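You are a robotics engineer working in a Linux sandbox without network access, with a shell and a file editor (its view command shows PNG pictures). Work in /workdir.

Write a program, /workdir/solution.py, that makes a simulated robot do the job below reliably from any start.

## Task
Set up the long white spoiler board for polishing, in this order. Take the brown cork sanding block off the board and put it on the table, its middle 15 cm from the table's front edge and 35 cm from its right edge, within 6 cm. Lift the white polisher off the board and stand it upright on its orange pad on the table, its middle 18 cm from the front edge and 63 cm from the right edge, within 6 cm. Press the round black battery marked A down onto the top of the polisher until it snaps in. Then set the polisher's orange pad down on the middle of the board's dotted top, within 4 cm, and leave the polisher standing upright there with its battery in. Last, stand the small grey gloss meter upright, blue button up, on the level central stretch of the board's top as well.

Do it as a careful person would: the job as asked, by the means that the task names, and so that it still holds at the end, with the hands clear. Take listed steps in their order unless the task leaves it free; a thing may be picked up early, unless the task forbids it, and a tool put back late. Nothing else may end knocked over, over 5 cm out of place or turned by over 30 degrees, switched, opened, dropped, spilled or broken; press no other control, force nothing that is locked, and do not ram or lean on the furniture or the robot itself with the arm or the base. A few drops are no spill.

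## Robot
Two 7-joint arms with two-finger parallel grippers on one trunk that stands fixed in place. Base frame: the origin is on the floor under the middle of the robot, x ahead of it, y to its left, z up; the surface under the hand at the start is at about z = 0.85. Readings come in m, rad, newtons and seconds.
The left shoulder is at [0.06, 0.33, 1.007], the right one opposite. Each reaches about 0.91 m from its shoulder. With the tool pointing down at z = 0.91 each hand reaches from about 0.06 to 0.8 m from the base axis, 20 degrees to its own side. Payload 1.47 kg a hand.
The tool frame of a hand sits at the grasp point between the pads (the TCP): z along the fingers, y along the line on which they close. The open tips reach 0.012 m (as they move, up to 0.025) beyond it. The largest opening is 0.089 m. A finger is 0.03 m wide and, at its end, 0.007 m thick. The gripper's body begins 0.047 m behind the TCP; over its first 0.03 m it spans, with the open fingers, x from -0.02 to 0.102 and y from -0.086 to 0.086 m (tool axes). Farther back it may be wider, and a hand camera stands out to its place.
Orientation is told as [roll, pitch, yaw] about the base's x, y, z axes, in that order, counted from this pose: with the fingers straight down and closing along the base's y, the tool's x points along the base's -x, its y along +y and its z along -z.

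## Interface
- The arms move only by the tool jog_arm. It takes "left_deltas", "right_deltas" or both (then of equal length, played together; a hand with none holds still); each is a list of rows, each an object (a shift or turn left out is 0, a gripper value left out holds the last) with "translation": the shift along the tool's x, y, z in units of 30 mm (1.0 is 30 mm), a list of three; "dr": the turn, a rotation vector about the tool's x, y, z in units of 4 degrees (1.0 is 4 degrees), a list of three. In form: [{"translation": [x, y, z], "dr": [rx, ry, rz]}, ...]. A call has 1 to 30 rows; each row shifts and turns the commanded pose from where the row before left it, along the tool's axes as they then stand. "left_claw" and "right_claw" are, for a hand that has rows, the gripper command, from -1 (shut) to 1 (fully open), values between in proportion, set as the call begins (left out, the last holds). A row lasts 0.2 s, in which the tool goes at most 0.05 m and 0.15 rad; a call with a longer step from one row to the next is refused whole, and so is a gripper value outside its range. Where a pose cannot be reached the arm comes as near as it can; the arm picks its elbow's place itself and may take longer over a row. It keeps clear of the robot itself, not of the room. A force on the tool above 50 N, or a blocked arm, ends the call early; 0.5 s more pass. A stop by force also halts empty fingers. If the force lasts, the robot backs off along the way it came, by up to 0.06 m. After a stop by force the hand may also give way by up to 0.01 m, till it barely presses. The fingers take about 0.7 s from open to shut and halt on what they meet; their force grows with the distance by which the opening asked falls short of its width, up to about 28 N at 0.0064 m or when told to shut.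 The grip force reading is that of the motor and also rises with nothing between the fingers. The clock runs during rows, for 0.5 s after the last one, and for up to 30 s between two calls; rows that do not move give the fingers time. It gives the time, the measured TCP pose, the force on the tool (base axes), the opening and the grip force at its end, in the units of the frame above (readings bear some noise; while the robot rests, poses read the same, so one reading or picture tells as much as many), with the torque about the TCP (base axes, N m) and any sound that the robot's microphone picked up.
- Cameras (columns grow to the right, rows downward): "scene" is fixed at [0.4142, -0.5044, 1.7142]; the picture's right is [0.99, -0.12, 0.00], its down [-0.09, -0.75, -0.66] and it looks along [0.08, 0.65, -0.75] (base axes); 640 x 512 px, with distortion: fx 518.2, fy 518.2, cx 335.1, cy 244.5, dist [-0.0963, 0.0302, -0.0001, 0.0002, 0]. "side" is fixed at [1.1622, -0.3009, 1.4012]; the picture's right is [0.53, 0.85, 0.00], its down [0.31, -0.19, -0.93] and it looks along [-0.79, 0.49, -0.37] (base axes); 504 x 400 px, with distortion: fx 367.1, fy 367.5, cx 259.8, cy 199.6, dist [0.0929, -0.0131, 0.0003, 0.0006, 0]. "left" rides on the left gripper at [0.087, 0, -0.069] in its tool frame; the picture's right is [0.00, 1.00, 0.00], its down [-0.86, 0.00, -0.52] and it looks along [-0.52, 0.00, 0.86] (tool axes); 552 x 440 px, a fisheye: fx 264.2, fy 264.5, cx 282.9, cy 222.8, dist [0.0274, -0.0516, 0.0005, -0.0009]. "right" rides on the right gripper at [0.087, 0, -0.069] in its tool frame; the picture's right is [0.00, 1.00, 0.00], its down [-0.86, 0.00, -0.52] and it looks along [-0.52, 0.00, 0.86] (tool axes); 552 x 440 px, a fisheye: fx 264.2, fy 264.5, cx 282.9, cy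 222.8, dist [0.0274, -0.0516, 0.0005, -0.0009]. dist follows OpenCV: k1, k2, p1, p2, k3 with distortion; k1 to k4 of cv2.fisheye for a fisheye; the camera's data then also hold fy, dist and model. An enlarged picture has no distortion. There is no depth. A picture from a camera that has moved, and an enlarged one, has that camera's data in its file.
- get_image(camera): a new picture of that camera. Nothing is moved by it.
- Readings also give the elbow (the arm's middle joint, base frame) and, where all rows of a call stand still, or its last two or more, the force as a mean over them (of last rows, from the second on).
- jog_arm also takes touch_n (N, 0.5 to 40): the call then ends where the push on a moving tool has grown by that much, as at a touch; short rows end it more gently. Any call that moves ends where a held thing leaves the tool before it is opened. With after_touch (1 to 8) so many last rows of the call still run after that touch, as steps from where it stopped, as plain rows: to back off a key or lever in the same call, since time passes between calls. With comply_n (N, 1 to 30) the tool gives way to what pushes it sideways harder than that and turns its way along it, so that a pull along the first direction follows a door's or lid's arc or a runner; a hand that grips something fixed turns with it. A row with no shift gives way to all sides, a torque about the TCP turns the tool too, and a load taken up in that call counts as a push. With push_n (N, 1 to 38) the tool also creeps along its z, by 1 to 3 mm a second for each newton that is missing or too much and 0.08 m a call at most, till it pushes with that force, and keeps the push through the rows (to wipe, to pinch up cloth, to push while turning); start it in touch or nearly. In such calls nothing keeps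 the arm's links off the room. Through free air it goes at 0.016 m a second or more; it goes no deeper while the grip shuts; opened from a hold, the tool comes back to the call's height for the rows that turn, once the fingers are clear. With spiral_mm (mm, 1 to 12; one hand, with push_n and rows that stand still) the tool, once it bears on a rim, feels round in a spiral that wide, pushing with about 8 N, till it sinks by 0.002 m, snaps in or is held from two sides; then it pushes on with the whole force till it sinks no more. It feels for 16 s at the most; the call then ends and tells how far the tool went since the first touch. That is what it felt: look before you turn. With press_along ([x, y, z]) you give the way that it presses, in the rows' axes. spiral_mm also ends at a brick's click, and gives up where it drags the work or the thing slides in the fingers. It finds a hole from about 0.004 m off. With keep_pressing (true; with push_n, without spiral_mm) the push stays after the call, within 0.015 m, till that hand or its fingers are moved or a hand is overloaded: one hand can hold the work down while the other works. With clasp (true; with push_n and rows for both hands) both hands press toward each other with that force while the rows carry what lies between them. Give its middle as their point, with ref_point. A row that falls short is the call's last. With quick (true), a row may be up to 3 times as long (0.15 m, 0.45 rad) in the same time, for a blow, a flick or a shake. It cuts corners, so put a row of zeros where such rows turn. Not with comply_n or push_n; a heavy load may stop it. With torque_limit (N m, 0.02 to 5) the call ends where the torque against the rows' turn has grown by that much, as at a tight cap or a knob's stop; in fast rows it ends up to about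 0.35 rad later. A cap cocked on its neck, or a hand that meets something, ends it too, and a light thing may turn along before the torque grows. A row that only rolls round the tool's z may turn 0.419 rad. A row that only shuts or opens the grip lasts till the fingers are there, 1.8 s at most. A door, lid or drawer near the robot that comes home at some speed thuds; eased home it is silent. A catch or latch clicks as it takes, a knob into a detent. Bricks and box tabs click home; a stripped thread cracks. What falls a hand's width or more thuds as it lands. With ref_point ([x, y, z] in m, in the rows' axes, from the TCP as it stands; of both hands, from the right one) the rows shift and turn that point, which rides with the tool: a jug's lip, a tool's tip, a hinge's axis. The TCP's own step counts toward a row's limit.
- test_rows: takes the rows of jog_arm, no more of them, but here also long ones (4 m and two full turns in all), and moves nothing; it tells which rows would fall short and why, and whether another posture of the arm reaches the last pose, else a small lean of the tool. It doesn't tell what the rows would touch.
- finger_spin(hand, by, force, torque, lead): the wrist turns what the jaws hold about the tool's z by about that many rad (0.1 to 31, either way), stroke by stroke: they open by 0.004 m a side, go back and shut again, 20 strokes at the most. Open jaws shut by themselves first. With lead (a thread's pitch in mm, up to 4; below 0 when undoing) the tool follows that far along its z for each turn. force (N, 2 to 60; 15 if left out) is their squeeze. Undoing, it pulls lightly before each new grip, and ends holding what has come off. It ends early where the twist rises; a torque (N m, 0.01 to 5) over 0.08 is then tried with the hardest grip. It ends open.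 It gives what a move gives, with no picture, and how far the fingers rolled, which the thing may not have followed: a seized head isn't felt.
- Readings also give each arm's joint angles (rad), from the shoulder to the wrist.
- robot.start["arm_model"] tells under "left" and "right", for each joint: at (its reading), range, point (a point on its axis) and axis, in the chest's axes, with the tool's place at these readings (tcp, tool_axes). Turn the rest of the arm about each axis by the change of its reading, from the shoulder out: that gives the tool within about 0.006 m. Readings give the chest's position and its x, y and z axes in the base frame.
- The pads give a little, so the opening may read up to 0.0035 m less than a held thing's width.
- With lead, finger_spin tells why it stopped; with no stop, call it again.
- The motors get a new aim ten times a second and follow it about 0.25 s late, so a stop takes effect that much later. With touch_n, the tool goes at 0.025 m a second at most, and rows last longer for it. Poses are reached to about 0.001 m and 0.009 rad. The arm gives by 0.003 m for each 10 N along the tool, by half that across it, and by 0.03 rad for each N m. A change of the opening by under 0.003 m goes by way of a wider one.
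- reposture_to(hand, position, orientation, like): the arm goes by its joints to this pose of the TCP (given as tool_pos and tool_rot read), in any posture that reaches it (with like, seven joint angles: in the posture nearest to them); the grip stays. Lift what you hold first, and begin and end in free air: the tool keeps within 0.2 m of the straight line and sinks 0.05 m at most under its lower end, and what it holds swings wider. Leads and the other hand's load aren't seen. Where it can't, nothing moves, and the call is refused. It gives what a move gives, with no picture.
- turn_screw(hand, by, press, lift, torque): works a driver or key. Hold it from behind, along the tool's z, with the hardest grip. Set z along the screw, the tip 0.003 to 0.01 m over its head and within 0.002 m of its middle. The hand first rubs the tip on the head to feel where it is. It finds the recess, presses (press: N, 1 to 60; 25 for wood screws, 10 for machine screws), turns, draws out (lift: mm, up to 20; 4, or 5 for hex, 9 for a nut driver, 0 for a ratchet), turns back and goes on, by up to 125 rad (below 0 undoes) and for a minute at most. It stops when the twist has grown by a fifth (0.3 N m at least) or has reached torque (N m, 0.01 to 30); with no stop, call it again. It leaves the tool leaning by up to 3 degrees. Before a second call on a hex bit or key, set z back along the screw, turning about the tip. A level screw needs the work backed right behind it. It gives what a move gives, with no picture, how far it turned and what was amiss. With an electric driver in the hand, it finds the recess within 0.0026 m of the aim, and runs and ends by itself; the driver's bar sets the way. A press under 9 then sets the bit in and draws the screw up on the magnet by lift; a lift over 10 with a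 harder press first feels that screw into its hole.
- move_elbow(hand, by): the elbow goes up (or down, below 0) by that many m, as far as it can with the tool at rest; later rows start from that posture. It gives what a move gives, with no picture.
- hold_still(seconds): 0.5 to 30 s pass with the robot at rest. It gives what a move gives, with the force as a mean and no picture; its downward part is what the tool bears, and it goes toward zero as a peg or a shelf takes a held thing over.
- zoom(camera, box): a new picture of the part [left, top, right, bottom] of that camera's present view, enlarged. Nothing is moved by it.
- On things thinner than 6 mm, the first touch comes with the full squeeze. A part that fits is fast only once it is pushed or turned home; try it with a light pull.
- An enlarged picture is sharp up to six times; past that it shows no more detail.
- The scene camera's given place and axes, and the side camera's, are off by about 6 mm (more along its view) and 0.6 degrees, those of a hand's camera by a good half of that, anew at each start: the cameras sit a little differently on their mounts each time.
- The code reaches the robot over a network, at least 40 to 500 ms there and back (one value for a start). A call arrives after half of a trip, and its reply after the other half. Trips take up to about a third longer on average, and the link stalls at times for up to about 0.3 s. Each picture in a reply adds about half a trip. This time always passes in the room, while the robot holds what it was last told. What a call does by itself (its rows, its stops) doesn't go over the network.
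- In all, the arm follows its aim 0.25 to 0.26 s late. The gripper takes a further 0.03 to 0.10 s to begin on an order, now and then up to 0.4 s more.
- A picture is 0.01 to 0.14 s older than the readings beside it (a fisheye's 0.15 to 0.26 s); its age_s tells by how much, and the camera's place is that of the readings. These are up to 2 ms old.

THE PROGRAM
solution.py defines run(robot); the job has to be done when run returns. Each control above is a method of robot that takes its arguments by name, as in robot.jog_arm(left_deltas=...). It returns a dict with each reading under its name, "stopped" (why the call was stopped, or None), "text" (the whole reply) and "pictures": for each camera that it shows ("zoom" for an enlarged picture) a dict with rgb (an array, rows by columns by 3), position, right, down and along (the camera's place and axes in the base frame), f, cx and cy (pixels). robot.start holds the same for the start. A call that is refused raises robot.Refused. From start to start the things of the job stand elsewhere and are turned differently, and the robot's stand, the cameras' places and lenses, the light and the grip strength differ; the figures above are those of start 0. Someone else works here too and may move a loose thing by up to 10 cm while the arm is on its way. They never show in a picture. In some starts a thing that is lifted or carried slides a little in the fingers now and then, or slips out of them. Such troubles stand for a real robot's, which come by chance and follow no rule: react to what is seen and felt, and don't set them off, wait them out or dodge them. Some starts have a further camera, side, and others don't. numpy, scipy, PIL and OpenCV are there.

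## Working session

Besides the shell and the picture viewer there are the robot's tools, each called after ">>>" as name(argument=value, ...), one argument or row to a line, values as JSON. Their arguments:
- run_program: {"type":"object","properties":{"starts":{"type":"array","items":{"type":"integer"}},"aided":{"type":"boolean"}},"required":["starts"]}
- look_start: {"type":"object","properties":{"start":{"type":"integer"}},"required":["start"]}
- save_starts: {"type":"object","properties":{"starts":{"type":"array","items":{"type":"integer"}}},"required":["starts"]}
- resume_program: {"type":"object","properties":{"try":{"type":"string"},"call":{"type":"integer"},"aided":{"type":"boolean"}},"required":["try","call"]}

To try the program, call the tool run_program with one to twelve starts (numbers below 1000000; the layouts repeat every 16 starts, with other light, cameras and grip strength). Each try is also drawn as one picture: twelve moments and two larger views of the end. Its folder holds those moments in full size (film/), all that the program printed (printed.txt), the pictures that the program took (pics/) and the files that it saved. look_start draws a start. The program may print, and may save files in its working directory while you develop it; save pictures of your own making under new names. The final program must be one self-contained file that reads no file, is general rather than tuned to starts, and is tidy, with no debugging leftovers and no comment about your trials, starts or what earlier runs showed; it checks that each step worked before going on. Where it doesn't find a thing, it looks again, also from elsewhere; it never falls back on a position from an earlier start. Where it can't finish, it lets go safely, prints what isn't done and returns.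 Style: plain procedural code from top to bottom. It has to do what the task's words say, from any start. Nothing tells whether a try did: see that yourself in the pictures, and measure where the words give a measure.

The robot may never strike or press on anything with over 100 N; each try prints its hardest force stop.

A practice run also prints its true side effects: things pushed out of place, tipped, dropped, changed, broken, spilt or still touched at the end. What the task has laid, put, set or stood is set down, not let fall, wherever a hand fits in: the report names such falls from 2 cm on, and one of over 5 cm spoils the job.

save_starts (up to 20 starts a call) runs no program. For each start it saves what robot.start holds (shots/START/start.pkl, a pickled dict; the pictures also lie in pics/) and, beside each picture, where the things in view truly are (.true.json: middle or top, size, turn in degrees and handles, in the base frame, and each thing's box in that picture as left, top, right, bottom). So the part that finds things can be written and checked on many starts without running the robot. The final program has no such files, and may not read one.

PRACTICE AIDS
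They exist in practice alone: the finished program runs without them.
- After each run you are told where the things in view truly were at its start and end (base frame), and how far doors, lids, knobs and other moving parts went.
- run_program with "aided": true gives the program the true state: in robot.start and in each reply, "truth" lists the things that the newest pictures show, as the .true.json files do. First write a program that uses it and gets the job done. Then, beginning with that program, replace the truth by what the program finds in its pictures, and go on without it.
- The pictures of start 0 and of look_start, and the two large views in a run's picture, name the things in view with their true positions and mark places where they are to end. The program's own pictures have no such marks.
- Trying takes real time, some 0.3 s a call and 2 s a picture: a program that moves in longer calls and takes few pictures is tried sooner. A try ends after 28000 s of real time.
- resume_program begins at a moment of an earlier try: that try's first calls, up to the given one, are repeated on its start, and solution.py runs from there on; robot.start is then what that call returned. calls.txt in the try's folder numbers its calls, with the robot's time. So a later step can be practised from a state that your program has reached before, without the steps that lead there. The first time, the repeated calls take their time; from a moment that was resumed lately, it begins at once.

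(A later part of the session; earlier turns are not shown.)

```bash
cd /workdir && ls && cat build.sh && wc -l src/*.py && cat src/a_head.py src/b_plan.py
```

```text
build.sh
cam.py
data.py
dots.pkl
dv.py
exp
f1.txt
f2.txt
fake.py
gold.pkl
kin.py
m.png
mont.py
pics
rep.py
runs
shots
solution.py
src
start0
t1.py
t10.py
t11.py
t12.py
t13.py
t14.py
t15.py
t16.py
t2.py
t3.py
t4.py
t5.pkl
t5.py
t6.py
t7.py
t8.py
t9.py
truth.py
vis.py
#!/bin/sh
cd /workdir
cat src/a_head.py src/b_plan.py src/c_move.py src/d_see.py src/d_look.py src/e_job.py > solution.py
[ "$1" = dev ] && cat src/z_dev.py >> solution.py
python -c "import solution" && wc -l solution.py
   53 src/a_head.py
  278 src/b_plan.py
   78 src/c_move.py
   89 src/d_look.py
  262 src/d_see.py
   58 src/d_truth.py
  431 src/e_job.py
   48 src/z_dev.py
 1297 total
"""Set up the spoiler board for polishing.

A pose is [x, y, z, roll, pitch, yaw] as the robot reads it. A thing is a dict with the middle of its
foot ("at"), its "yaw" and its "size". All that is known of the room is kept in one dict, w.
"""
import itertools

import cv2
import numpy as np
from scipy.optimize import least_squares, minimize
from scipy.spatial.distance import cdist
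from scipy.spatial.transform import Rotation

TABLE_Z = 0.85
BOARD_HEIGHT = 0.11
SIZES = {"block": (0.11, 0.062, 0.03), "meter": (0.116, 0.038, 0.066),
         "battery": (0.075, 0.075, 0.031), "polisher": (0.078, 0.078, 0.202)}
GRIP_WIDTHS = {"block": 0.062, "meter": 0.038, "battery": 0.075, "polisher": 0.07}
WEIGHTS = {"block": 0.8, "meter": 3.2, "battery": 1.8, "polisher": 11.7}
SWITCH_HEIGHT = 0.118
SPIGOT = 0.007
HOVER = 0.05
FULL_OPENING = 0.089
TOOL_DOWN = np.diag([-1.0, 1.0, -1.0])
UP = np.array([0.0, 0.0, 1.0])
POINTING_DOWN = (1.0, -0.1, -0.6, 1.6, 0.0, 1.6, 0.0)
POINTING_AHEAD = (1.3, -0.1, -0.7, 2.3, -1.9, 0.8, -0.8)
SIDE = {"left": 1, "right": -1}
OTHER = {"left": "right", "right": "left"}
CAMERA_PLACE = np.array([0.087, 0.0, -0.069])
FIELD_OF_VIEW = 1.04
# High poses from which to look the room over: hand, x, y, z and pitch.
LOOKOUTS = (("right", 0.36, -0.25, 1.27, 0.0), ("left", 0.46, 0.2, 1.27, -0.35),
            ("right", 0.32, -0.36, 1.33, 0.15), ("left", 0.42, 0.33, 1.33, -0.3),
            ("left", 0.44, 0.06, 1.33, -0.3), ("right", 0.3, -0.2, 1.36, -0.1))

# What is looked for: colour, weight, and (length, width, ahead of the middle, low, high, covered ends).
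PARTS = {"block": [("cork", 1.0, (0.1096, 0.0615, 0, 0.0045, 0.0272))],
         "battery": [("black", 1.0, (0.0746, 0.0746, 0, 0.005, 0.0253))],
         "polisher": [("orange", 0.4, (0.072, 0.072, 0, 0.002, 0.035, "high")),
                      ("black", 0.4, (0.073, 0.073, 0, 0.03, 0.0677, "low high")),
                      ("black", 0.2, (0.073, 0.073, 0, 0.174, 0.202, "low"))],
         "meter": [("blue", 0.35, (0.015, 0.015, 0.028, 0.0667, 0.0723)),
                   ("grey", 0.45, (0.1127, 0.036, 0, 0.006, 0.0645)),
                   ("light", 0.2, (0.1127, 0.036, 0, 0.006, 0.0645))],
         "cup": [("black", 1.0, (0.073, 0.073, 0, 0.174, 0.202, "low"))]}
LEAST_CONTRAST = {"block": 0.6, "battery": 0.45, "polisher": 0.35, "meter": 0.45, "cup": 0.5}


class Unfinished(Exception):
    """A step cannot be completed."""


# ---------------------------------------------------------------- geometry and the arms

def wrap(angle, period=2 * np.pi):
    return (angle + period / 2) % period - period / 2


def heading(yaw):
    return np.array([np.cos(yaw), np.sin(yaw), 0.0])


def yawed(yaw):
    return Rotation.from_euler("z", yaw).as_matrix()


def axes_of(pose):
    """The tool's axes, as columns, for one pose or many."""
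    return Rotation.from_euler("xyz", np.asarray(pose)[..., 3:]).as_matrix() @ TOOL_DOWN


def shifted(pose, by):
    return np.concatenate([pose[..., :3] + by, pose[..., 3:]], axis=-1)


def backed_off(pose, by):
    return shifted(pose, -by * axes_of(pose)[..., 2])


def pose_of(w, hand):
    return np.array([*w["now"][hand + "_tool_pos"], *w["now"][hand + "_tool_rot"]])


def joints_of(w, hand):
    return np.array(w["now"][hand + "_joint angles"])


def arm_chain(w, hand, joints):
    """Tool places, tool axes, joint points and joint axes for rows of joint angles."""
    model = w["arms"][hand]
    turn = np.tile(np.array(w["now"]["chest axes"]).T, (len(joints), 1, 1))
    origin = np.tile(w["now"]["chest position"], (len(joints), 1))
    points, axes = [], []
    for i in range(7):
        point, axis = np.array(model["point"][i]), np.array(model["axis"][i])
        points.append(origin + turn @ point)
        axes.append(turn @ axis)
        turn = turn @ Rotation.from_rotvec(np.outer(joints[:, i] - model["at"][i], axis)).as_matrix()
        origin = points[-1] - turn @ point
    return (origin + turn @ np.array(model["tcp"]), turn @ np.array(model["tool_axes"]).T,
            np.stack(points, 1), np.stack(axes, 1))


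def tip_reach(opening):
    """How far the fingertips stand beyond the TCP."""
    return 0.025 - 0.0635 + np.sqrt(0.0635 ** 2 - (max(opening - 0.012, 0) / 2) ** 2)


def hand_balls(opening):
    """The hand as balls [x, y, z, radius] in the tool's axes."""
    tip, half = tip_reach(opening), opening / 2
    knuckle = np.interp(opening, [0, 0.044, 0.089], [0.052, 0.072, 0.086]) - 0.008
    balls = [[0.093, 0, -0.079, 0.02], [0.062, 0, -0.103, 0.01], [-0.044, 0, -0.097, 0.028],
             [0, 0, -0.068, 0.021], [0, 0, -0.19, 0.042], [0, 0, -0.24, 0.048]]
    for s in (1, -1):
        balls += [[x, s * (half + 0.005), tip - 0.0045, 0.0045] for x in (-0.011, 0.011)]
        balls += [[x, s * (half + 0.007), tip - z, 0.0065] for x in (-0.009, 0.009) for z in (0.016, 0.029)]
        balls += [[0, s * (half + 0.011), tip - 0.044, 0.011], [0, s * knuckle, tip - 0.072, 0.01],
                  [0, s * (half + 0.007 + knuckle) / 2, tip - 0.057, 0.009], [0, s * 0.031, -0.068, 0.021],
                  [0, s * 0.024, -0.1, 0.03], [0, s * 0.014, -0.14, 0.038]]
    return np.array(balls)


def arm_balls(points):
    """The forearm and elbow as balls in the base frame."""
    share = np.linspace(0, 1, 5)[:, None]
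    middles = points[:, None, 3] * (1 - share) + points[:, None, 5] * share
    return np.concatenate([middles, np.full(middles.shape[:2] + (1,), 0.065)], axis=2)


def body_balls(w, hand, joints, tool_balls):
    place, turn, points, _ = arm_chain(w, hand, joints)
    middles = place[:, None] + tool_balls[:, :3] @ turn.transpose(0, 2, 1)
    radii = np.broadcast_to(tool_balls[:, 3:], middles.shape[:2] + (1,))
    return np.concatenate([np.concatenate([middles, radii], axis=2), arm_balls(points)], axis=1)


def outline_points(thing, count=24):
    """Points round a thing's foot and round its top."""
    length, width, height = thing["size"]
    if length == width:
        angles = np.arange(count) * 2 * np.pi / count
        ring = np.c_[np.cos(angles), np.sin(angles)] * width / 2
    else:
        ring = np.array([[x * length / 2, y * width / 2] for x in (-1, 0, 1) for y in (-1, 1)])
    local = np.array([[x, y, z] for z in (0, height) for x, y in ring])
    return thing["at"] + local @ yawed(thing["yaw"]).T


def load_balls(thing, grasp):
    """A thing that is gripped at this pose, as balls in the tool's axes, with room for it to slide down."""
    foot, top = np.split(outline_points(thing, 8), 2)
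    local = (np.vstack([foot - 0.02 * UP, (foot + top) / 2, top]) - grasp[:3]) @ axes_of(grasp)
    return np.c_[local, np.zeros(len(local))]


def gap_to_thing(thing, points):
    length, width, height = thing["size"]
    local = (points - thing["at"] - UP * height / 2) @ yawed(thing["yaw"])
    if length == width:
        over = np.stack([np.hypot(local[..., 0], local[..., 1]) - width / 2,
                         np.abs(local[..., 2]) - height / 2], axis=-1)
    else:
        over = np.abs(local) - np.array(thing["size"]) / 2
    return np.linalg.norm(np.maximum(over, 0), axis=-1) + np.minimum(over.max(axis=-1), 0)


def board_lip(along):
    """Where the board's overhanging front lip runs, at this distance from its middle."""
    return np.interp(np.abs(along), [0, 0.19, 0.24, 0.3, 0.39, 0.5, 0.55],
                     [-0.103, -0.095, -0.088, -0.075, -0.047, -0.007, 0.023])


def gap_to_board(w, points):
    """The board bows back and droops toward its ends, and its front face slopes down to the lip."""
    local = (points - w["board"]["at"]) @ yawed(w["board"]["yaw"])
    deep, along = local[..., 0], np.abs(local[..., 1])
    above = local[..., 2] + np.interp(along, [0.38, 0.45, 0.55], [0, 0.015, 0.06])
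    over_lip = local[..., 2] + np.interp(along, [0.12, 0.18, 0.3, 0.39, 0.5], [0.018, 0.026, 0.026, 0.034, 0.055])
    slope = np.interp(along, [0.3, 0.36, 0.42, 0.5], [0.7, 0.42, 0.42, 0.9]) * (over_lip > 0)
    before = (board_lip(along) + slope * np.minimum(over_lip, 0.03) - deep) / np.hypot(1, slope)
    under = np.minimum(-over_lip - 0.015, -0.05 - deep)
    over = np.stack([np.maximum(above, under), before, along - 0.58], axis=-1)
    return np.linalg.norm(np.maximum(over, 0), axis=-1) + np.minimum(over.max(axis=-1), 0)


def gap_to_room(w, points, without=()):
    """Distance from points to the table, the screen at its right edge, the board and the things."""
    if not w["mapped"]:
        return points[..., 2] - TABLE_Z - 0.32
    local = (points - w["table"]["at"]) @ yawed(w["table"]["yaw"])
    gaps = [local[..., 2], np.maximum(local[..., 1], 0.2 - local[..., 0]), gap_to_board(w, points)]
    gaps += [gap_to_thing(thing, points) for name, thing in w["things"].items() if name not in without]
    return np.min(gaps, axis=0)


def simulate(w, hand, joints, routes, tool_balls, without=(), steps=14):
    """Follow routes (route, waypoint, pose) as the arm would, by the least change of its joints.

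    Gives, for each route and step, the joints, the margin left to the joints' ends (below zero
    where the pose is missed) and the least gap to the room and to the other arm.
    """
    limits = np.array(w["arms"][hand]["range"])
    limits[3] = [0.42, 3.0]
    other = body_balls(w, OTHER[hand], joints_of(w, OTHER[hand])[None], hand_balls(FULL_OPENING))[0]
    other = other[other[:, 3] > 0.015]
    q = np.array(np.broadcast_to(joints, (len(routes), 7)))
    trail, margins, gaps = [], [], []
    for leg, share in itertools.product(range(routes.shape[1] - 1), np.arange(1, steps + 1) / steps):
        aim = routes[:, leg] * (1 - share) + routes[:, leg + 1] * share
        aim_axes = axes_of(aim)
        for _ in range(3):
            place, turn, points, axes = arm_chain(w, hand, q)
            twist = Rotation.from_matrix(aim_axes @ turn.transpose(0, 2, 1)).as_rotvec()
            error = np.c_[aim[:, :3] - place, twist]
            jacobian = np.concatenate([np.cross(axes, place[:, None] - points), axes], axis=2)
            square = jacobian.transpose(0, 2, 1) @ jacobian + 1e-4 * np.eye(6)
            q = q + np.clip((jacobian @ np.linalg.solve(square, error[..., None]))[..., 0], -0.4, 0.4)
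        margin = np.minimum(q - limits[:, 0], limits[:, 1] - q).min(axis=1)
        margin = np.minimum(margin, 3 * (points[:, 3, 2] - points[:, 0, 2] - 0.08))
        margins.append(np.where(np.linalg.norm(error, axis=1) < 0.004, margin, -1))
        trail.append(q)
        if tool_balls is not None:
            balls = body_balls(w, hand, q, tool_balls)
            apart = cdist(balls[..., :3].reshape(-1, 3), other[:, :3]) - other[:, 3] - 0.04
            gap = np.minimum(gap_to_room(w, balls[..., :3], without), apart.min(axis=1).reshape(len(q), -1))
            gaps.append((gap - balls[..., 3]).min(axis=1))
    return np.stack(trail, 1), np.stack(margins, 1), np.array(gaps).T


def nearest_turn(start, goal):
    """The goal with its yaw reached from the start the short way round."""
    goal = np.array(goal)
    goal[..., 5] = start[5] + wrap(goal[..., 5] - start[5])
    return goal


def poses_at(w, hand, joints):
    place, turn, _, _ = arm_chain(w, hand, joints)
    return np.c_[place, Rotation.from_matrix(turn @ TOOL_DOWN).as_euler("xyz")]


def rank_poses(w, hand, joints, poses, costs, way, tool_balls, without=(), least_gap=0.003):
    """Those of the poses that the arm can work at, best first, each as (cost, pose, posture on arrival).

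    The arm sets out from the joints given, and tries each yaw both ways round.
    way(poses) gives the waypoints that the hand passes at the place.
    """
    start = poses_at(w, hand, np.array([joints]))[0]
    short = nearest_turn(start, poses)
    long = short - 2 * np.pi * np.outer(np.where(short[:, 5] > start[5], 1, -1), [0, 0, 0, 0, 0, 1])
    poses, costs = np.vstack([short, long]), np.tile(costs, 2)
    local = np.stack(way(poses), axis=1)
    direct = np.stack([np.broadcast_to(start, poses.shape), local[:, 0]], axis=1)
    arrival, margins, _ = simulate(w, hand, joints, direct, None, steps=16)
    costs = costs + 0.4 * (margins < 0.1).sum(axis=1) + 0.1 * np.abs(poses[:, 5] - start[5])
    near = np.flatnonzero(margins[:, -1] > 0.1)
    if not len(near):
        return []
    poses, costs, arrival = poses[near], costs[near], arrival[near, -1]
    trail, margins, gaps = simulate(w, hand, arrival, local[near], tool_balls, without, steps=5)
    margin, gap = margins.min(axis=1), gaps.min(axis=1)
    costs += 4 * np.maximum(0.45 - margin, 0) + 150 * np.maximum(least_gap + 0.012 - gap, 0)
    costs += 2 * np.maximum(0.4 - trail[:, :, 5].min(axis=1), 0)
    return [(costs[i], poses[i], arrival[i]) for i in np.argsort(costs) if margin[i] > 0.1 and gap[i] > least_gap]


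def random_routes(w, hand, start, joints, goal, posture, count, spread, level):
    """Routes of seven poses, from direct to roundabout.

    A level route keeps the tool's tilt. Else half of them follow the joints' own way to the posture.
    """
    random = np.random.default_rng(count)
    goals = np.tile(nearest_turn(start, goal), (count, 1, 1))
    goals[2::3, 0, 5] -= 2 * np.pi * np.sign(goals[0, 0, 5] - start[5])
    share = np.sort(random.uniform(-0.3, 1.3, (count, 2, 1)).clip(0, 1), axis=1)
    share[:3] = [[1 / 3], [2 / 3]]
    scale = spread * np.linspace(0, 1, count)[:, None, None] * min(1, 0.3 + 4 * np.linalg.norm(goals[0] - start))
    vias = start + share * (goals - start)
    vias += scale * random.normal(0, 1, (count, 2, 6)) * [0.1, 0.1, 0.03, 0, 0 if level else 0.3, 0.5]
    vias[:, :, 2] += scale[:, 0] * random.uniform(0, 0.25, (count, 1))
    vias[1::2, :, 2] = vias[1::2, :, 2].max(axis=1, keepdims=True)
    vias[:, :, 4] = vias[:, :, 4].clip(-1.4, 1.4)
    corners = np.concatenate([np.tile(start, (count, 1, 1)), vias, goals], axis=1)
    routes = np.repeat(corners, 2, axis=1)
    routes = (routes[:, 1:] + routes[:, :-1]) / 2
    if level:
        return routes
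    share = np.linspace(0, 1, 7)[:, None]
    bulge = scale * np.sin(np.pi * share)
    trail = joints + share * (posture - joints) + bulge * random.normal(0, 0.25, (count, 1, 7))
    jointwise = poses_at(w, hand, trail.reshape(-1, 7)).reshape(count, 7, 6)
    jointwise[:, :, 2] += bulge[..., 0] * random.uniform(0, 0.25, (count, 1))
    jointwise[:, 0], jointwise[:, -1] = start, goal
    jointwise[:, :, 5] = np.unwrap(jointwise[:, :, 5], axis=1)
    return np.vstack([routes, jointwise])


def plan_route(w, hand, start, joints, goal, posture, tool_balls, level=False):
    """Waypoints that lead clear of everything to the goal and end near the posture, or None."""
    ends = np.array([[start, start], [goal, goal]])
    _, margins, gaps = simulate(w, hand, np.array([joints, posture]), ends, tool_balls, steps=1)
    least_margin, least_gap = min(0.1, margins[0, 0] - 0.03), min(0.02, gaps.min() - 0.004)

    def judge(routes, first_joints, steps):
        trail, margins, gaps = simulate(w, hand, first_joints, routes, tool_balls, steps=steps)
        legs = np.diff(routes, axis=1)
        astray = np.abs(trail[:, -1] - posture)[:, 3:].max(axis=1)
        costs = np.linalg.norm(legs[..., :3], axis=2).sum(axis=1) + 0.1 * np.abs(legs[..., 3:]).sum(axis=(1, 2))
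        costs += 12 * np.maximum(0.045 - gaps, 0).mean(axis=1) + 10 * np.maximum(0.03 - gaps.min(axis=1), 0)
        costs += 2 * np.maximum(0.35 - margins.min(axis=1), 0) + 0.5 * astray
        costs += 0.1 * steps * np.abs(np.diff(trail, axis=1)).max(axis=(1, 2))
        safe = (gaps.min(axis=1) > least_gap) & (margins.min(axis=1) > least_margin) & (astray < 0.6)
        return np.where(safe, costs, np.inf)

    # The best routes are tried again, more finely and with the elbow swung a little to either side.
    place, _, points, axes = arm_chain(w, hand, joints[None])
    swing = np.linalg.svd(np.c_[np.cross(axes[0], place - points[0]), axes[0]].T)[2][-1]
    for count, spread in ((45, 0.7), (240, 1.3)):
        routes = random_routes(w, hand, start, joints, goal, posture, count, spread, level)
        costs = judge(routes, joints, 6)
        routes = routes[np.argsort(costs)[:min(6, np.isfinite(costs).sum())]]
        if len(routes):
            swung = np.tile([joints - 0.03 * swing, joints + 0.03 * swing], (len(routes), 1))
            costs = judge(np.repeat(routes, 2, axis=0), swung, 14).reshape(-1, 2).max(axis=1)
            if np.isfinite(costs).any():
                return routes[np.argmin(costs), 1:]
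    return None
```

```bash
cd /workdir && cat src/c_move.py src/e_job.py
```

```text
# ---------------------------------------------------------------- moving

def rows_through(start, waypoints, step):
    """Rows for jog_arm that lead through the waypoints, setting out and arriving gently."""
    poses = np.vstack([start, waypoints])
    legs = np.diff(poses, axis=0)
    effort = np.maximum(np.linalg.norm(legs[:, :3], axis=1) / step,
                        np.abs(legs[:, 3:]).sum(axis=1) / min(0.13, 4 * step + 0.01))
    marks = np.r_[0, np.cumsum(effort + 1e-9)]
    speeds = np.ones(int(marks[-1]) + 1)
    if step > 0.006:
        speeds = np.r_[0.3, 0.7, speeds[2:], 0.7, 0.3] if len(speeds) > 2 else np.r_[speeds, 1.0]
    stations = np.r_[0, np.cumsum(speeds)] / speeds.sum() * marks[-1]
    path = np.stack([np.interp(stations, marks, column) for column in poses.T], axis=1)
    turns = axes_of(path)
    return [{"translation": (turn.T @ shift / 0.03).tolist(),
             "dr": (Rotation.from_matrix(turn.T @ after).as_rotvec(degrees=True) / 4).tolist()}
            for turn, after, shift in zip(turns, turns[1:], np.diff(path[:, :3], axis=0))]


def jog(w, hand, rows, **options):
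    """Run rows; gives the reason if they were stopped."""
    for first in range(0, len(rows), 30):
        w["now"] = w["robot"].jog_arm(**{hand + "_deltas": rows[first:first + 30]}, **options)
        if w["now"]["stopped"]:
            return w["now"]["stopped"]
    return None


def slide_to(w, hand, goal, step=0.015, **options):
    """A short straight move, in one call, since a touch counts from the force at the call's start."""
    start = pose_of(w, hand)
    step = max(step, np.linalg.norm(goal[:3] - start[:3]) / 27)
    return jog(w, hand, rows_through(start, nearest_turn(start, goal), step), **options)


def settle_at(w, hand, goal):
    """Take out what a move has left of the way to the goal."""
    for _ in range(2):
        if np.linalg.norm(pose_of(w, hand)[:3] - goal[:3]) > 0.0008:
            slide_to(w, hand, goal)


def set_opening(w, hand, opening):
    jog(w, hand, [{}, {}], **{hand + "_claw": float(np.clip(2 * opening / FULL_OPENING - 1, -1, 1))})
    jog(w, hand, [{}, {}, {}])


def opening_of(w, hand):
    return w["now"][hand + "_grip_width"]


def travel(w, hand, goal, posture, load=None):
    """Go to the goal through free air; tells whether the hand got there."""
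    balls = hand_balls(opening_of(w, hand))
    if load is not None:
        balls = np.vstack([balls, load])
    route = plan_route(w, hand, pose_of(w, hand), joints_of(w, hand), goal, posture, balls, load is not None)
    if route is None:
        return False
    stopped = jog(w, hand, rows_through(pose_of(w, hand), route, 0.04 if load is None else 0.022))
    return not stopped and np.linalg.norm(pose_of(w, hand)[:3] - goal[:3]) < 0.025


def travel_to_any(w, hand, poses, costs, least_gap=0.02):
    """Bring the empty hand to the cheapest of these poses that it can get to."""
    ranked = rank_poses(w, hand, POINTING_DOWN, poses, costs, lambda p: [p, p],
                        hand_balls(opening_of(w, hand)), least_gap=least_gap)
    return any(travel(w, hand, pose, posture) for _, pose, posture in ranked[:5])


def park(w, hand):
    """Bring an empty hand out of the way, in front of its shoulder."""
    poses = [[0.3, SIDE[hand] * 0.42, 1.25, 0, 0, SIDE[hand] * yaw] for yaw in (1.0, 2.0, 3.0, 4.0)]
    if np.linalg.norm(pose_of(w, hand)[:3] - poses[0][:3]) > 0.03 and not travel_to_any(w, hand, poses, np.zeros(4)):
        raise Unfinished("the " + hand + " arm finds no way back")


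# ---------------------------------------------------------------- choosing grasps

def grasps_for(name, thing, reach):
    """Grasp poses at most reach from the thing's middle, their costs, and the opening to come with."""
    width = GRIP_WIDTHS[name]
    if name == "polisher":
        turns = np.radians(np.arange(-20, 21, 5))
        poses = [[*(thing["at"] + SWITCH_HEIGHT * UP - 0.002 * heading(yaw)), 0, np.radians(-75), yaw]
                 for yaw in thing["yaw"] + turns]
        return poses, 2 * np.abs(turns), FULL_OPENING
    if name == "battery":
        place = thing["at"] + (SPIGOT + 0.003 + tip_reach(width)) * UP
        return [[*place, 0, 0, yaw] for yaw in np.radians(range(0, 360, 30))], np.zeros(12), FULL_OPENING
    poses, costs = [], []
    tips = (0.006,) if name == "block" else (0.022, 0.033, 0.044)
    for yaw, pitch, along, tip in itertools.product(
            (thing["yaw"], thing["yaw"] + np.pi), np.radians([0, -15, 15, -30, 30, -42, 42]),
            np.linspace(-reach, reach, 5), tips):
        height = tip + tip_reach(width) * np.cos(pitch) + 0.015 * abs(np.sin(pitch))
        poses.append([*(thing["at"] + height * UP + (along + 0.01 * np.sin(pitch)) * heading(yaw)), 0, pitch, yaw])
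        costs.append(0.8 * abs(pitch) + 40 * abs(along) + 45 * (tip - tips[0]))
    return poses, costs, FULL_OPENING if name == "block" else 0.052


def way_to_grasp(name, grasp):
    """The waypoints from in front of a thing to the grasp."""
    if name == "polisher":
        return [shifted(backed_off(grasp, 0.075), 0.01 * UP), shifted(backed_off(grasp, 0.05), 0.007 * UP), grasp]
    return [shifted(backed_off(grasp, 0.04), 0.045 * UP), backed_off(grasp, 0.03), grasp]


def way_up(w, thing, grasp):
    """The waypoints of a lift. A thing close before the board is first drawn out from under the lip."""
    local = (outline_points(thing) - w["board"]["at"]) @ yawed(w["board"]["yaw"])
    under = (local[:, 0] - board_lip(local[:, 1])).max() + 0.025 if local[:, 2].min() < -0.05 else 0
    out = -max(under, 0) * heading(w["board"]["yaw"])
    return [shifted(grasp, 0.003 * UP), shifted(grasp, 0.005 * UP + out), shifted(grasp, HOVER * UP + out)]


def way_to_release(name, release):
    """The waypoints of setting a thing down: from above, down, and away without it.

    The battery comes in from the side, so that the camera first looks past it into the polisher's cup.
    """
    above = shifted(release, HOVER * UP)
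    aside = [shifted(above, -0.065 * axes_of(release)[..., 0])] if name == "battery" else []
    return [*aside, above, *way_to_grasp(name, release)[::-1]]


def moved_with(pose, thing, spot):
    """Where a pose of the hand goes when the thing goes to the spot."""
    turn = spot["yaw"] - thing["yaw"]
    return np.array([*(spot["at"] + yawed(turn) @ (pose[:3] - thing["at"])), *pose[3:5], pose[5] + turn])


def rank_releases(w, hand, hold, joints, spots):
    """Releases at those of the spots that have room for the thing and the hand, best first."""
    name, thing = hold["name"], hold["thing"]
    without = (name, "polisher") if spots[0]["at"][2] > w["board"]["at"][2] + 0.01 else (name,)
    poses, costs = [], []
    for spot in spots:
        points = outline_points({**thing, **spot})
        gaps = [gap_to_thing(other, points).min() for key, other in w["things"].items() if key not in without]
        if min(gaps + [1]) > 0.012:
            poses.append(moved_with(hold["grasp"], thing, spot))
            costs.append(spot["cost"] + 30 * (0.05 - min(gaps + [0.05])))
    if not poses:
        return []
    return rank_poses(w, hand, joints, poses, costs, lambda p: way_to_release(name, p),
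                      hand_balls(hold["opening"]), without)


def plan_grasp(w, hand, name, spots, reach):
    """The best hold from which the thing can be carried to one of the spots, or None."""
    thing = w["things"][name]
    poses, costs, opening = grasps_for(name, thing, reach)
    ranked = rank_poses(w, hand, POINTING_AHEAD if name == "polisher" else POINTING_DOWN, poses, costs,
                        lambda p: way_to_grasp(name, p), hand_balls(opening))
    plans, tried = [], set()
    for cost, grasp, posture in ranked:
        kind = tuple(grasp[4:].round(2))
        if kind in tried or sum(plan[0] < cost for plan in plans) >= 3:
            continue
        tried.add(kind)
        hold = {"name": name, "thing": thing, "grasp": grasp, "posture": posture, "opening": opening}
        way = np.stack(way_to_grasp(name, grasp) + way_up(w, thing, grasp))
        trail, margins, _ = simulate(w, hand, posture, way[None], None, steps=3)
        if margins.min() > 0.1:
            for more, release, last in rank_releases(w, hand, hold, trail[0, -1], spots)[:1]:
                plans.append((cost + more, hold, way, trail[0, -1], way_to_release(name, release)[0], last))
    emptied = {**w, "things": {key: other for key, other in w["things"].items() if key != name}}
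    for _, hold, way, lifted, above, last in sorted(plans, key=lambda plan: plan[0])[:6]:
        balls = np.vstack([hand_balls(GRIP_WIDTHS[name]), load_balls(thing, hold["grasp"])])
        if (plan_route(emptied, hand, way[-1], lifted, above, last, balls, level=True) is not None
                and plan_route(w, hand, pose_of(w, hand), joints_of(w, hand), way[0], hold["posture"],
                               hand_balls(opening)) is not None):
            return hold
    return None


# ---------------------------------------------------------------- picking up and setting down

def is_holding(w, hand, name):
    return abs(opening_of(w, hand) - GRIP_WIDTHS[name]) < 0.009 and w["now"][hand + "_gripper_force"] > 5


def has_moved(before, after):
    return np.linalg.norm(after["at"] - before["at"]) > 0.012 or abs(wrap(after["yaw"] - before["yaw"], np.pi)) > 0.15


def stays_put(w, view, name):
    thing = w["things"][name]
    contrast, pose = fit_near(w, view, name, np.r_[thing["at"], thing["yaw"]])
    return contrast > 0.17 and not has_moved(thing, {"at": pose[:3], "yaw": pose[3]})


def close_in(w, hand, hold):
    """Bring the open fingers round the thing, watching and feeling for it; tells whether they got there.

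    The views from very near are poor, so what they doubt is settled by another look from the first waypoint.
    """
    name, planned = hold["name"], hold["thing"]
    for watchful in (True, False):
        find(w, hand, name)
        thing = w["things"][name]
        turn = wrap(thing["yaw"] - planned["yaw"], np.pi)
        way = way_to_grasp(name, moved_with(hold["grasp"], planned, {**thing, "yaw": planned["yaw"] + turn}))
        if has_moved(planned, thing) or np.linalg.norm(pose_of(w, hand)[:3] - way[0][:3]) > 0.03:
            return False
        settle_at(w, hand, way[0])
        for count, pose in enumerate(way[1:], 1):
            slide_to(w, hand, pose, 0.004, touch_n=2.5 if name == "polisher" else 4)
            held_up = np.linalg.norm(pose_of(w, hand)[:3] - pose[:3]) > 0.005
            if held_up or watchful and not stays_put(w, take_view(w, hand), name):
                for back in way[:count][::-1]:
                    slide_to(w, hand, back, 0.012)
                break
        else:
            if name == "battery":
                settle_at(w, hand, way[-1])
            return True
    return False


def let_go(w, hand, hold):
    """Open the fingers and draw them clear, and note where the thing has been left."""
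    pose = pose_of(w, hand)
    turn = pose[5] - hold["grasp"][5]
    at = pose[:3] - yawed(turn) @ (hold["grasp"][:3] - hold["thing"]["at"])
    at[2] = np.fmax(support_under(w, at), TABLE_Z)
    w["things"][hold["name"]] = {**hold["thing"], "at": at, "yaw": hold["thing"]["yaw"] + turn}
    set_opening(w, hand, hold["opening"])
    w["held"] = None
    for back in way_to_grasp(hold["name"], pose)[1::-1]:
        slide_to(w, hand, back, 0.012)


def is_lost(w, hand, hold):
    """Tells whether the thing has left the fingers. If so, it is found again."""
    if is_holding(w, hand, hold["name"]):
        return False
    print(f"The {hold['name']} is not in the fingers; looking for it again.")
    let_go(w, hand, hold)
    find(w, hand, hold["name"])
    return True


def pick_up(w, hand, hold):
    """Grip the thing as planned and lift it; tells whether it is in the hand."""
    name = hold["name"]
    set_opening(w, hand, hold["opening"])
    if not travel(w, hand, way_to_grasp(name, hold["grasp"])[0], hold["posture"]) or not close_in(w, hand, hold):
        return False
    hold.update(grasp=pose_of(w, hand), thing=w["things"].pop(name))
    w["held"] = (hand, hold)
    set_opening(w, hand, 0)
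    if is_holding(w, hand, name):
        rows = rows_through(pose_of(w, hand), np.stack(way_up(w, hold["thing"], hold["grasp"])), 0.005)
        jog(w, hand, rows, touch_n=WEIGHTS[name] + 6)
    return not is_lost(w, hand, hold)


def carry(w, hand, hold, spots):
    """Bring the held thing over one of the spots. Gives the pose to release it at, or None."""
    for _, release, posture in rank_releases(w, hand, hold, joints_of(w, hand), spots)[:6]:
        above = way_to_release(hold["name"], release)[0]
        arrived = travel(w, hand, above, posture, load_balls(hold["thing"], hold["grasp"]))
        if not is_holding(w, hand, hold["name"]):
            break
        if arrived:
            return release
    return None


def set_down(w, hand, hold, spots):
    """Stand the held thing at one of the spots, or else back where it came from, and look how it stands."""
    name = hold["name"]
    for choice in (spots, [{**hold["thing"], "cost": 0}]):
        release = carry(w, hand, hold, choice)
        landed = release is not None and slide_to(w, hand, shifted(release, -0.02 * UP), 0.002,
                                                  touch_n=WEIGHTS[name] + 3)
        if is_lost(w, hand, hold):
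            return
        if landed:
            let_go(w, hand, hold)
            find(w, hand, name)
            return
    raise Unfinished(f"there is no way to set the {name} down")


def nudge_meter(w, hand):
    """Push the meter lengthwise, off its middle, so that its far end swings out from the board; tells if it could."""
    meter, to_board = w["things"]["meter"], heading(w["board"]["yaw"])
    inward = heading(meter["yaw"] + np.pi / 2)
    inward *= np.sign(inward @ to_board)
    choices = []
    for ahead in (heading(meter["yaw"]), -heading(meter["yaw"])):
        def way(p, ahead=ahead):
            return [shifted(backed_off(p, 0.07), 0.05 * UP), backed_off(p, 0.05), p, shifted(p, 0.1 * ahead),
                    shifted(backed_off(p, 0.01), 0.08 * ahead), shifted(backed_off(p, 0.07), 0.05 * ahead + 0.05 * UP)]

        poses = []
        for lean, skew in itertools.product(np.radians([45, 35]), np.radians([35, 45])):
            x, y, _ = inward * np.cos(skew) + ahead * np.sin(skew)
            tip = meter["at"] - 0.088 * ahead + 0.007 * inward + (0.009 + 0.015 * np.sin(lean)) * UP
            poses += [backed_off(np.array([*tip, 0, pitch, np.arctan2(y, x) + turn]), tip_reach(0))
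                      for pitch, turn in ((-lean, 0), (lean, np.pi))]
        end = outline_points(meter) + 0.08 * ahead + 0.03 * UP - 0.02 * inward
        cost = 10 * ahead @ to_board + 100 * max(0.02 - gap_to_room(w, end, ("meter",)).min(), 0)
        ranked = rank_poses(w, hand, POINTING_DOWN, poses, np.full(len(poses), cost), way, hand_balls(0), ("meter",))
        choices += [(cost, way(pose), posture) for cost, pose, posture in ranked[:3]]
    set_opening(w, hand, 0)
    for _, poses, posture in sorted(choices, key=lambda choice: choice[0]):
        if travel(w, hand, poses[0], posture):
            find(w, hand, "meter")
            if not has_moved(meter, w["things"]["meter"]):
                for pose in poses[1:4]:
                    if slide_to(w, hand, pose, 0.004, touch_n=8):
                        break
                short = pose_of(w, hand)[:3] - poses[3][:3]
                for pose in poses[4:]:
                    slide_to(w, hand, shifted(pose, short))
                search(w, hand, "meter")
            return True
    return False


def spots_round(frame, middle, radius, yaws):
    """Spots within a radius of a middle that is given in the table's or the board's frame."""
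    offsets = [np.zeros(3)] + [r * heading(a) for r in (radius / 2, radius) for a in np.arange(8) * np.pi / 4]
    return [{"at": point_in(frame, *middle) + offset, "yaw": frame["yaw"] + yaw, "cost": 40 * np.linalg.norm(offset)}
            for offset in offsets for yaw in np.radians(yaws)]


def take(w, hands, name, spots):
    """Pick the thing up with a hand that can bring it to one of the spots. Gives the hand and the hold.

    A thing that stands too awkwardly for that is first shifted to open ground.
    """
    hand, other = hands
    open_ground = spots_round(w["table"], (0.2, 0.67 + 0.15 * SIDE[hand]), 0.08, range(0, 360, 45))
    for _ in range(10):
        park(w, other)
        if name not in w["things"]:
            search(w, hand, name)
        thing = w["things"][name]
        if hold := plan_grasp(w, hand, name, spots, 0.02):
            if pick_up(w, hand, hold):
                return hand, hold
        elif hold := plan_grasp(w, hand, name, open_ground, 0.036):
            if pick_up(w, hand, hold):
                set_down(w, hand, hold, open_ground)
        elif name != "meter" or not nudge_meter(w, hand):
            search(w, hand, name)
            if not has_moved(thing, w["things"][name]):
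                hand, other = other, hand
    raise Unfinished(f"the {name} could not be picked up")


# ---------------------------------------------------------------- the job

def stands_at(w, name, goal):
    if name not in w["things"]:
        return False
    off = (w["things"][name]["at"] - point_in(goal["frame"], *goal["middle"])) @ yawed(goal["frame"]["yaw"])
    return abs(off[2]) < 0.01 and np.linalg.norm(off[:2] / goal["within"]) < 1


def bring(w, hands, name, goal):
    """Move a thing till it is seen standing at its goal."""
    for _ in range(5):
        set_down(w, *take(w, hands, name, goal["spots"]), goal["spots"])
        if stands_at(w, name, goal):
            return
    raise Unfinished(f"the {name} does not come to stand at its place")


def spots_in_cup(w):
    at = w["things"]["polisher"]["at"] + (SIZES["polisher"][2] - SPIGOT) * UP
    return [{"at": at, "yaw": yaw, "cost": 0} for yaw in np.radians(range(0, 360, 30))]


def line_up(w, hand, hold):
    """Bring the held battery over the cup as it is seen from above. Gives the pose of its seat, or None."""
    for _ in range(3):
        before = w["things"]["polisher"]
        release = carry(w, hand, hold, spots_in_cup(w))
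        if release is None or not notice(w, [take_view(w, hand)], "cup"):
            return None
        if not has_moved(before, w["things"]["polisher"]):
            seat = shifted(release, w["things"]["polisher"]["at"] - before["at"])
            slide_to(w, hand, shifted(seat, HOVER * UP))
            slide_to(w, hand, shifted(seat, 0.025 * UP), 0.006)
            settle_at(w, hand, shifted(seat, 0.025 * UP))
            return seat if is_holding(w, hand, "battery") else None
    return None


def is_fast(w, hand):
    """Pull lightly on the battery, by less than the polisher weighs; tells whether it holds."""
    start = pose_of(w, hand)
    for _ in range(12):
        jog(w, hand, rows_through(start, shifted(start, 0.003 * UP), 0.003) + [{}] * 3)
        if w["now"][hand + "_mean force"][2] < -5:
            return True
        if pose_of(w, hand)[2] > start[2] + 0.014:
            break
    return False


def press_in(w, hand, seat):
    """Lower the battery into the cup and press it home; tells whether it has snapped in."""
    for search in ({}, {"spiral_mm": 4}):
        if not slide_to(w, hand, shifted(seat, -0.01 * UP), 0.001, touch_n=3) or not is_holding(w, hand, "battery"):
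            return False
        jog(w, hand, [{}] * 8, push_n=20, **search)
        if is_fast(w, hand):
            jog(w, hand, [{}] * 5, push_n=1)
            return True
    return False


def fit_battery(w):
    for _ in range(5):
        hand, hold = take(w, ("left", "right"), "battery", spots_in_cup(w))
        seat = line_up(w, hand, hold)
        if seat is not None and press_in(w, hand, seat):
            let_go(w, hand, hold)
            del w["things"]["battery"]
            w["things"]["polisher"]["size"] = np.add(SIZES["polisher"], (SIZES["battery"][2] - SPIGOT) * UP)
            return
        if not is_lost(w, hand, hold):
            if seat is not None:
                slide_to(w, hand, shifted(seat, HOVER * UP), 0.006)
            set_down(w, hand, hold, [{**hold["thing"], "cost": 0}])
        find(w, hand, "polisher")
    raise Unfinished("the battery does not snap in")


def goal_round(frame, middle, tolerance, radius, yaws):
    return {"frame": frame, "middle": middle, "within": tolerance - 0.01,
            "spots": spots_round(frame, middle, radius, yaws)}


def meter_goal(w):
    """Lengthwise on the level stretch, clear of the polisher in its middle."""
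    spots = [{"at": point_in(w["board"], ahead, side * along), "yaw": w["board"]["yaw"] + np.radians(yaw + flip),
              "cost": 20 * abs(ahead) + 10 * abs(along - 0.16) + (90 - yaw) / 40 + side}
             for ahead, side, along, yaw, flip in itertools.product(
                 (0, -0.012), (-1, 1), (0.14, 0.16, 0.18), (90, 70, 50), (0, 180))]
    return {"frame": w["board"], "middle": (0, 0), "within": (0.055, 0.23), "spots": spots}


def check_all(w, goals):
    """Look the finished work over, and put right what no longer stands at its goal."""
    views = [look_from(w, *lookout) for lookout in LOOKOUTS[:2]]
    for name, (hands, goal) in goals.items():
        if not notice(w, views, name):
            search(w, hands[0], name)
    battery_foot = spots_in_cup(w)[0]["at"]
    if max(mark_contrast(w, view, battery_foot) for view in views) < 0.3:
        raise Unfinished("the battery is not to be seen on the polisher")
    for name, (hands, goal) in goals.items():
        if not stands_at(w, name, goal):
            bring(w, hands, name, goal)


def give_up(w):
    """Lower whatever is held till it rests, let go of it and draw the arms back."""
    if w["held"]:
        hand, hold = w["held"]
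        if is_holding(w, hand, hold["name"]):
            drop = pose_of(w, hand)[2] - hold["grasp"][2] + hold["thing"]["at"][2] - TABLE_Z + 0.01
            slide_to(w, hand, shifted(pose_of(w, hand), -drop * UP), 0.003, touch_n=WEIGHTS[hold["name"]] + 3)
        let_go(w, hand, hold)
    for hand in SIDE:
        park(w, hand)


def run(robot):
    w = {"robot": robot, "now": robot.start, "arms": robot.start["arm_model"], "mapped": False,
         "mounts": {hand: np.zeros(6) for hand in SIDE}, "things": {}, "held": None}
    left_first, right_first = ("left", "right"), ("right", "left")
    to_do = ["block on the table", "polisher on the table", "battery in the polisher",
             "polisher on the board", "meter on the board", "last check"]
    try:
        survey(w)
        block_goal = goal_round(w["table"], (0.15, 0.35), 0.06, 0.035, range(0, 360, 45))
        bring(w, left_first, "block", block_goal)
        to_do.pop(0)
        bring(w, left_first, "polisher", goal_round(w["table"], (0.18, 0.63), 0.06, 0.035, range(-60, 16, 15)))
        to_do.pop(0)
        fit_battery(w)
        to_do.pop(0)
        polisher_goal = goal_round(w["board"], (0, 0), 0.04, 0.01, range(-45, 31, 15))
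        bring(w, left_first, "polisher", polisher_goal)
        to_do.pop(0)
        bring(w, right_first, "meter", meter_goal(w))
        to_do.pop(0)
        check_all(w, {"meter": (right_first, meter_goal(w)), "block": (left_first, block_goal),
                      "polisher": (left_first, polisher_goal)})
        to_do.pop(0)
        for hand in SIDE:
            park(w, hand)
        print("The board is set up for polishing.")
    except (Unfinished, robot.Refused) as trouble:
        print(f"Stopped: {trouble}. Not done: {', '.join(to_do) or 'drawing the arms back'}.")
        try:
            give_up(w)
        except (Unfinished, robot.Refused) as trouble:
            print(f"The arms stay where they are: {trouble}.")
```

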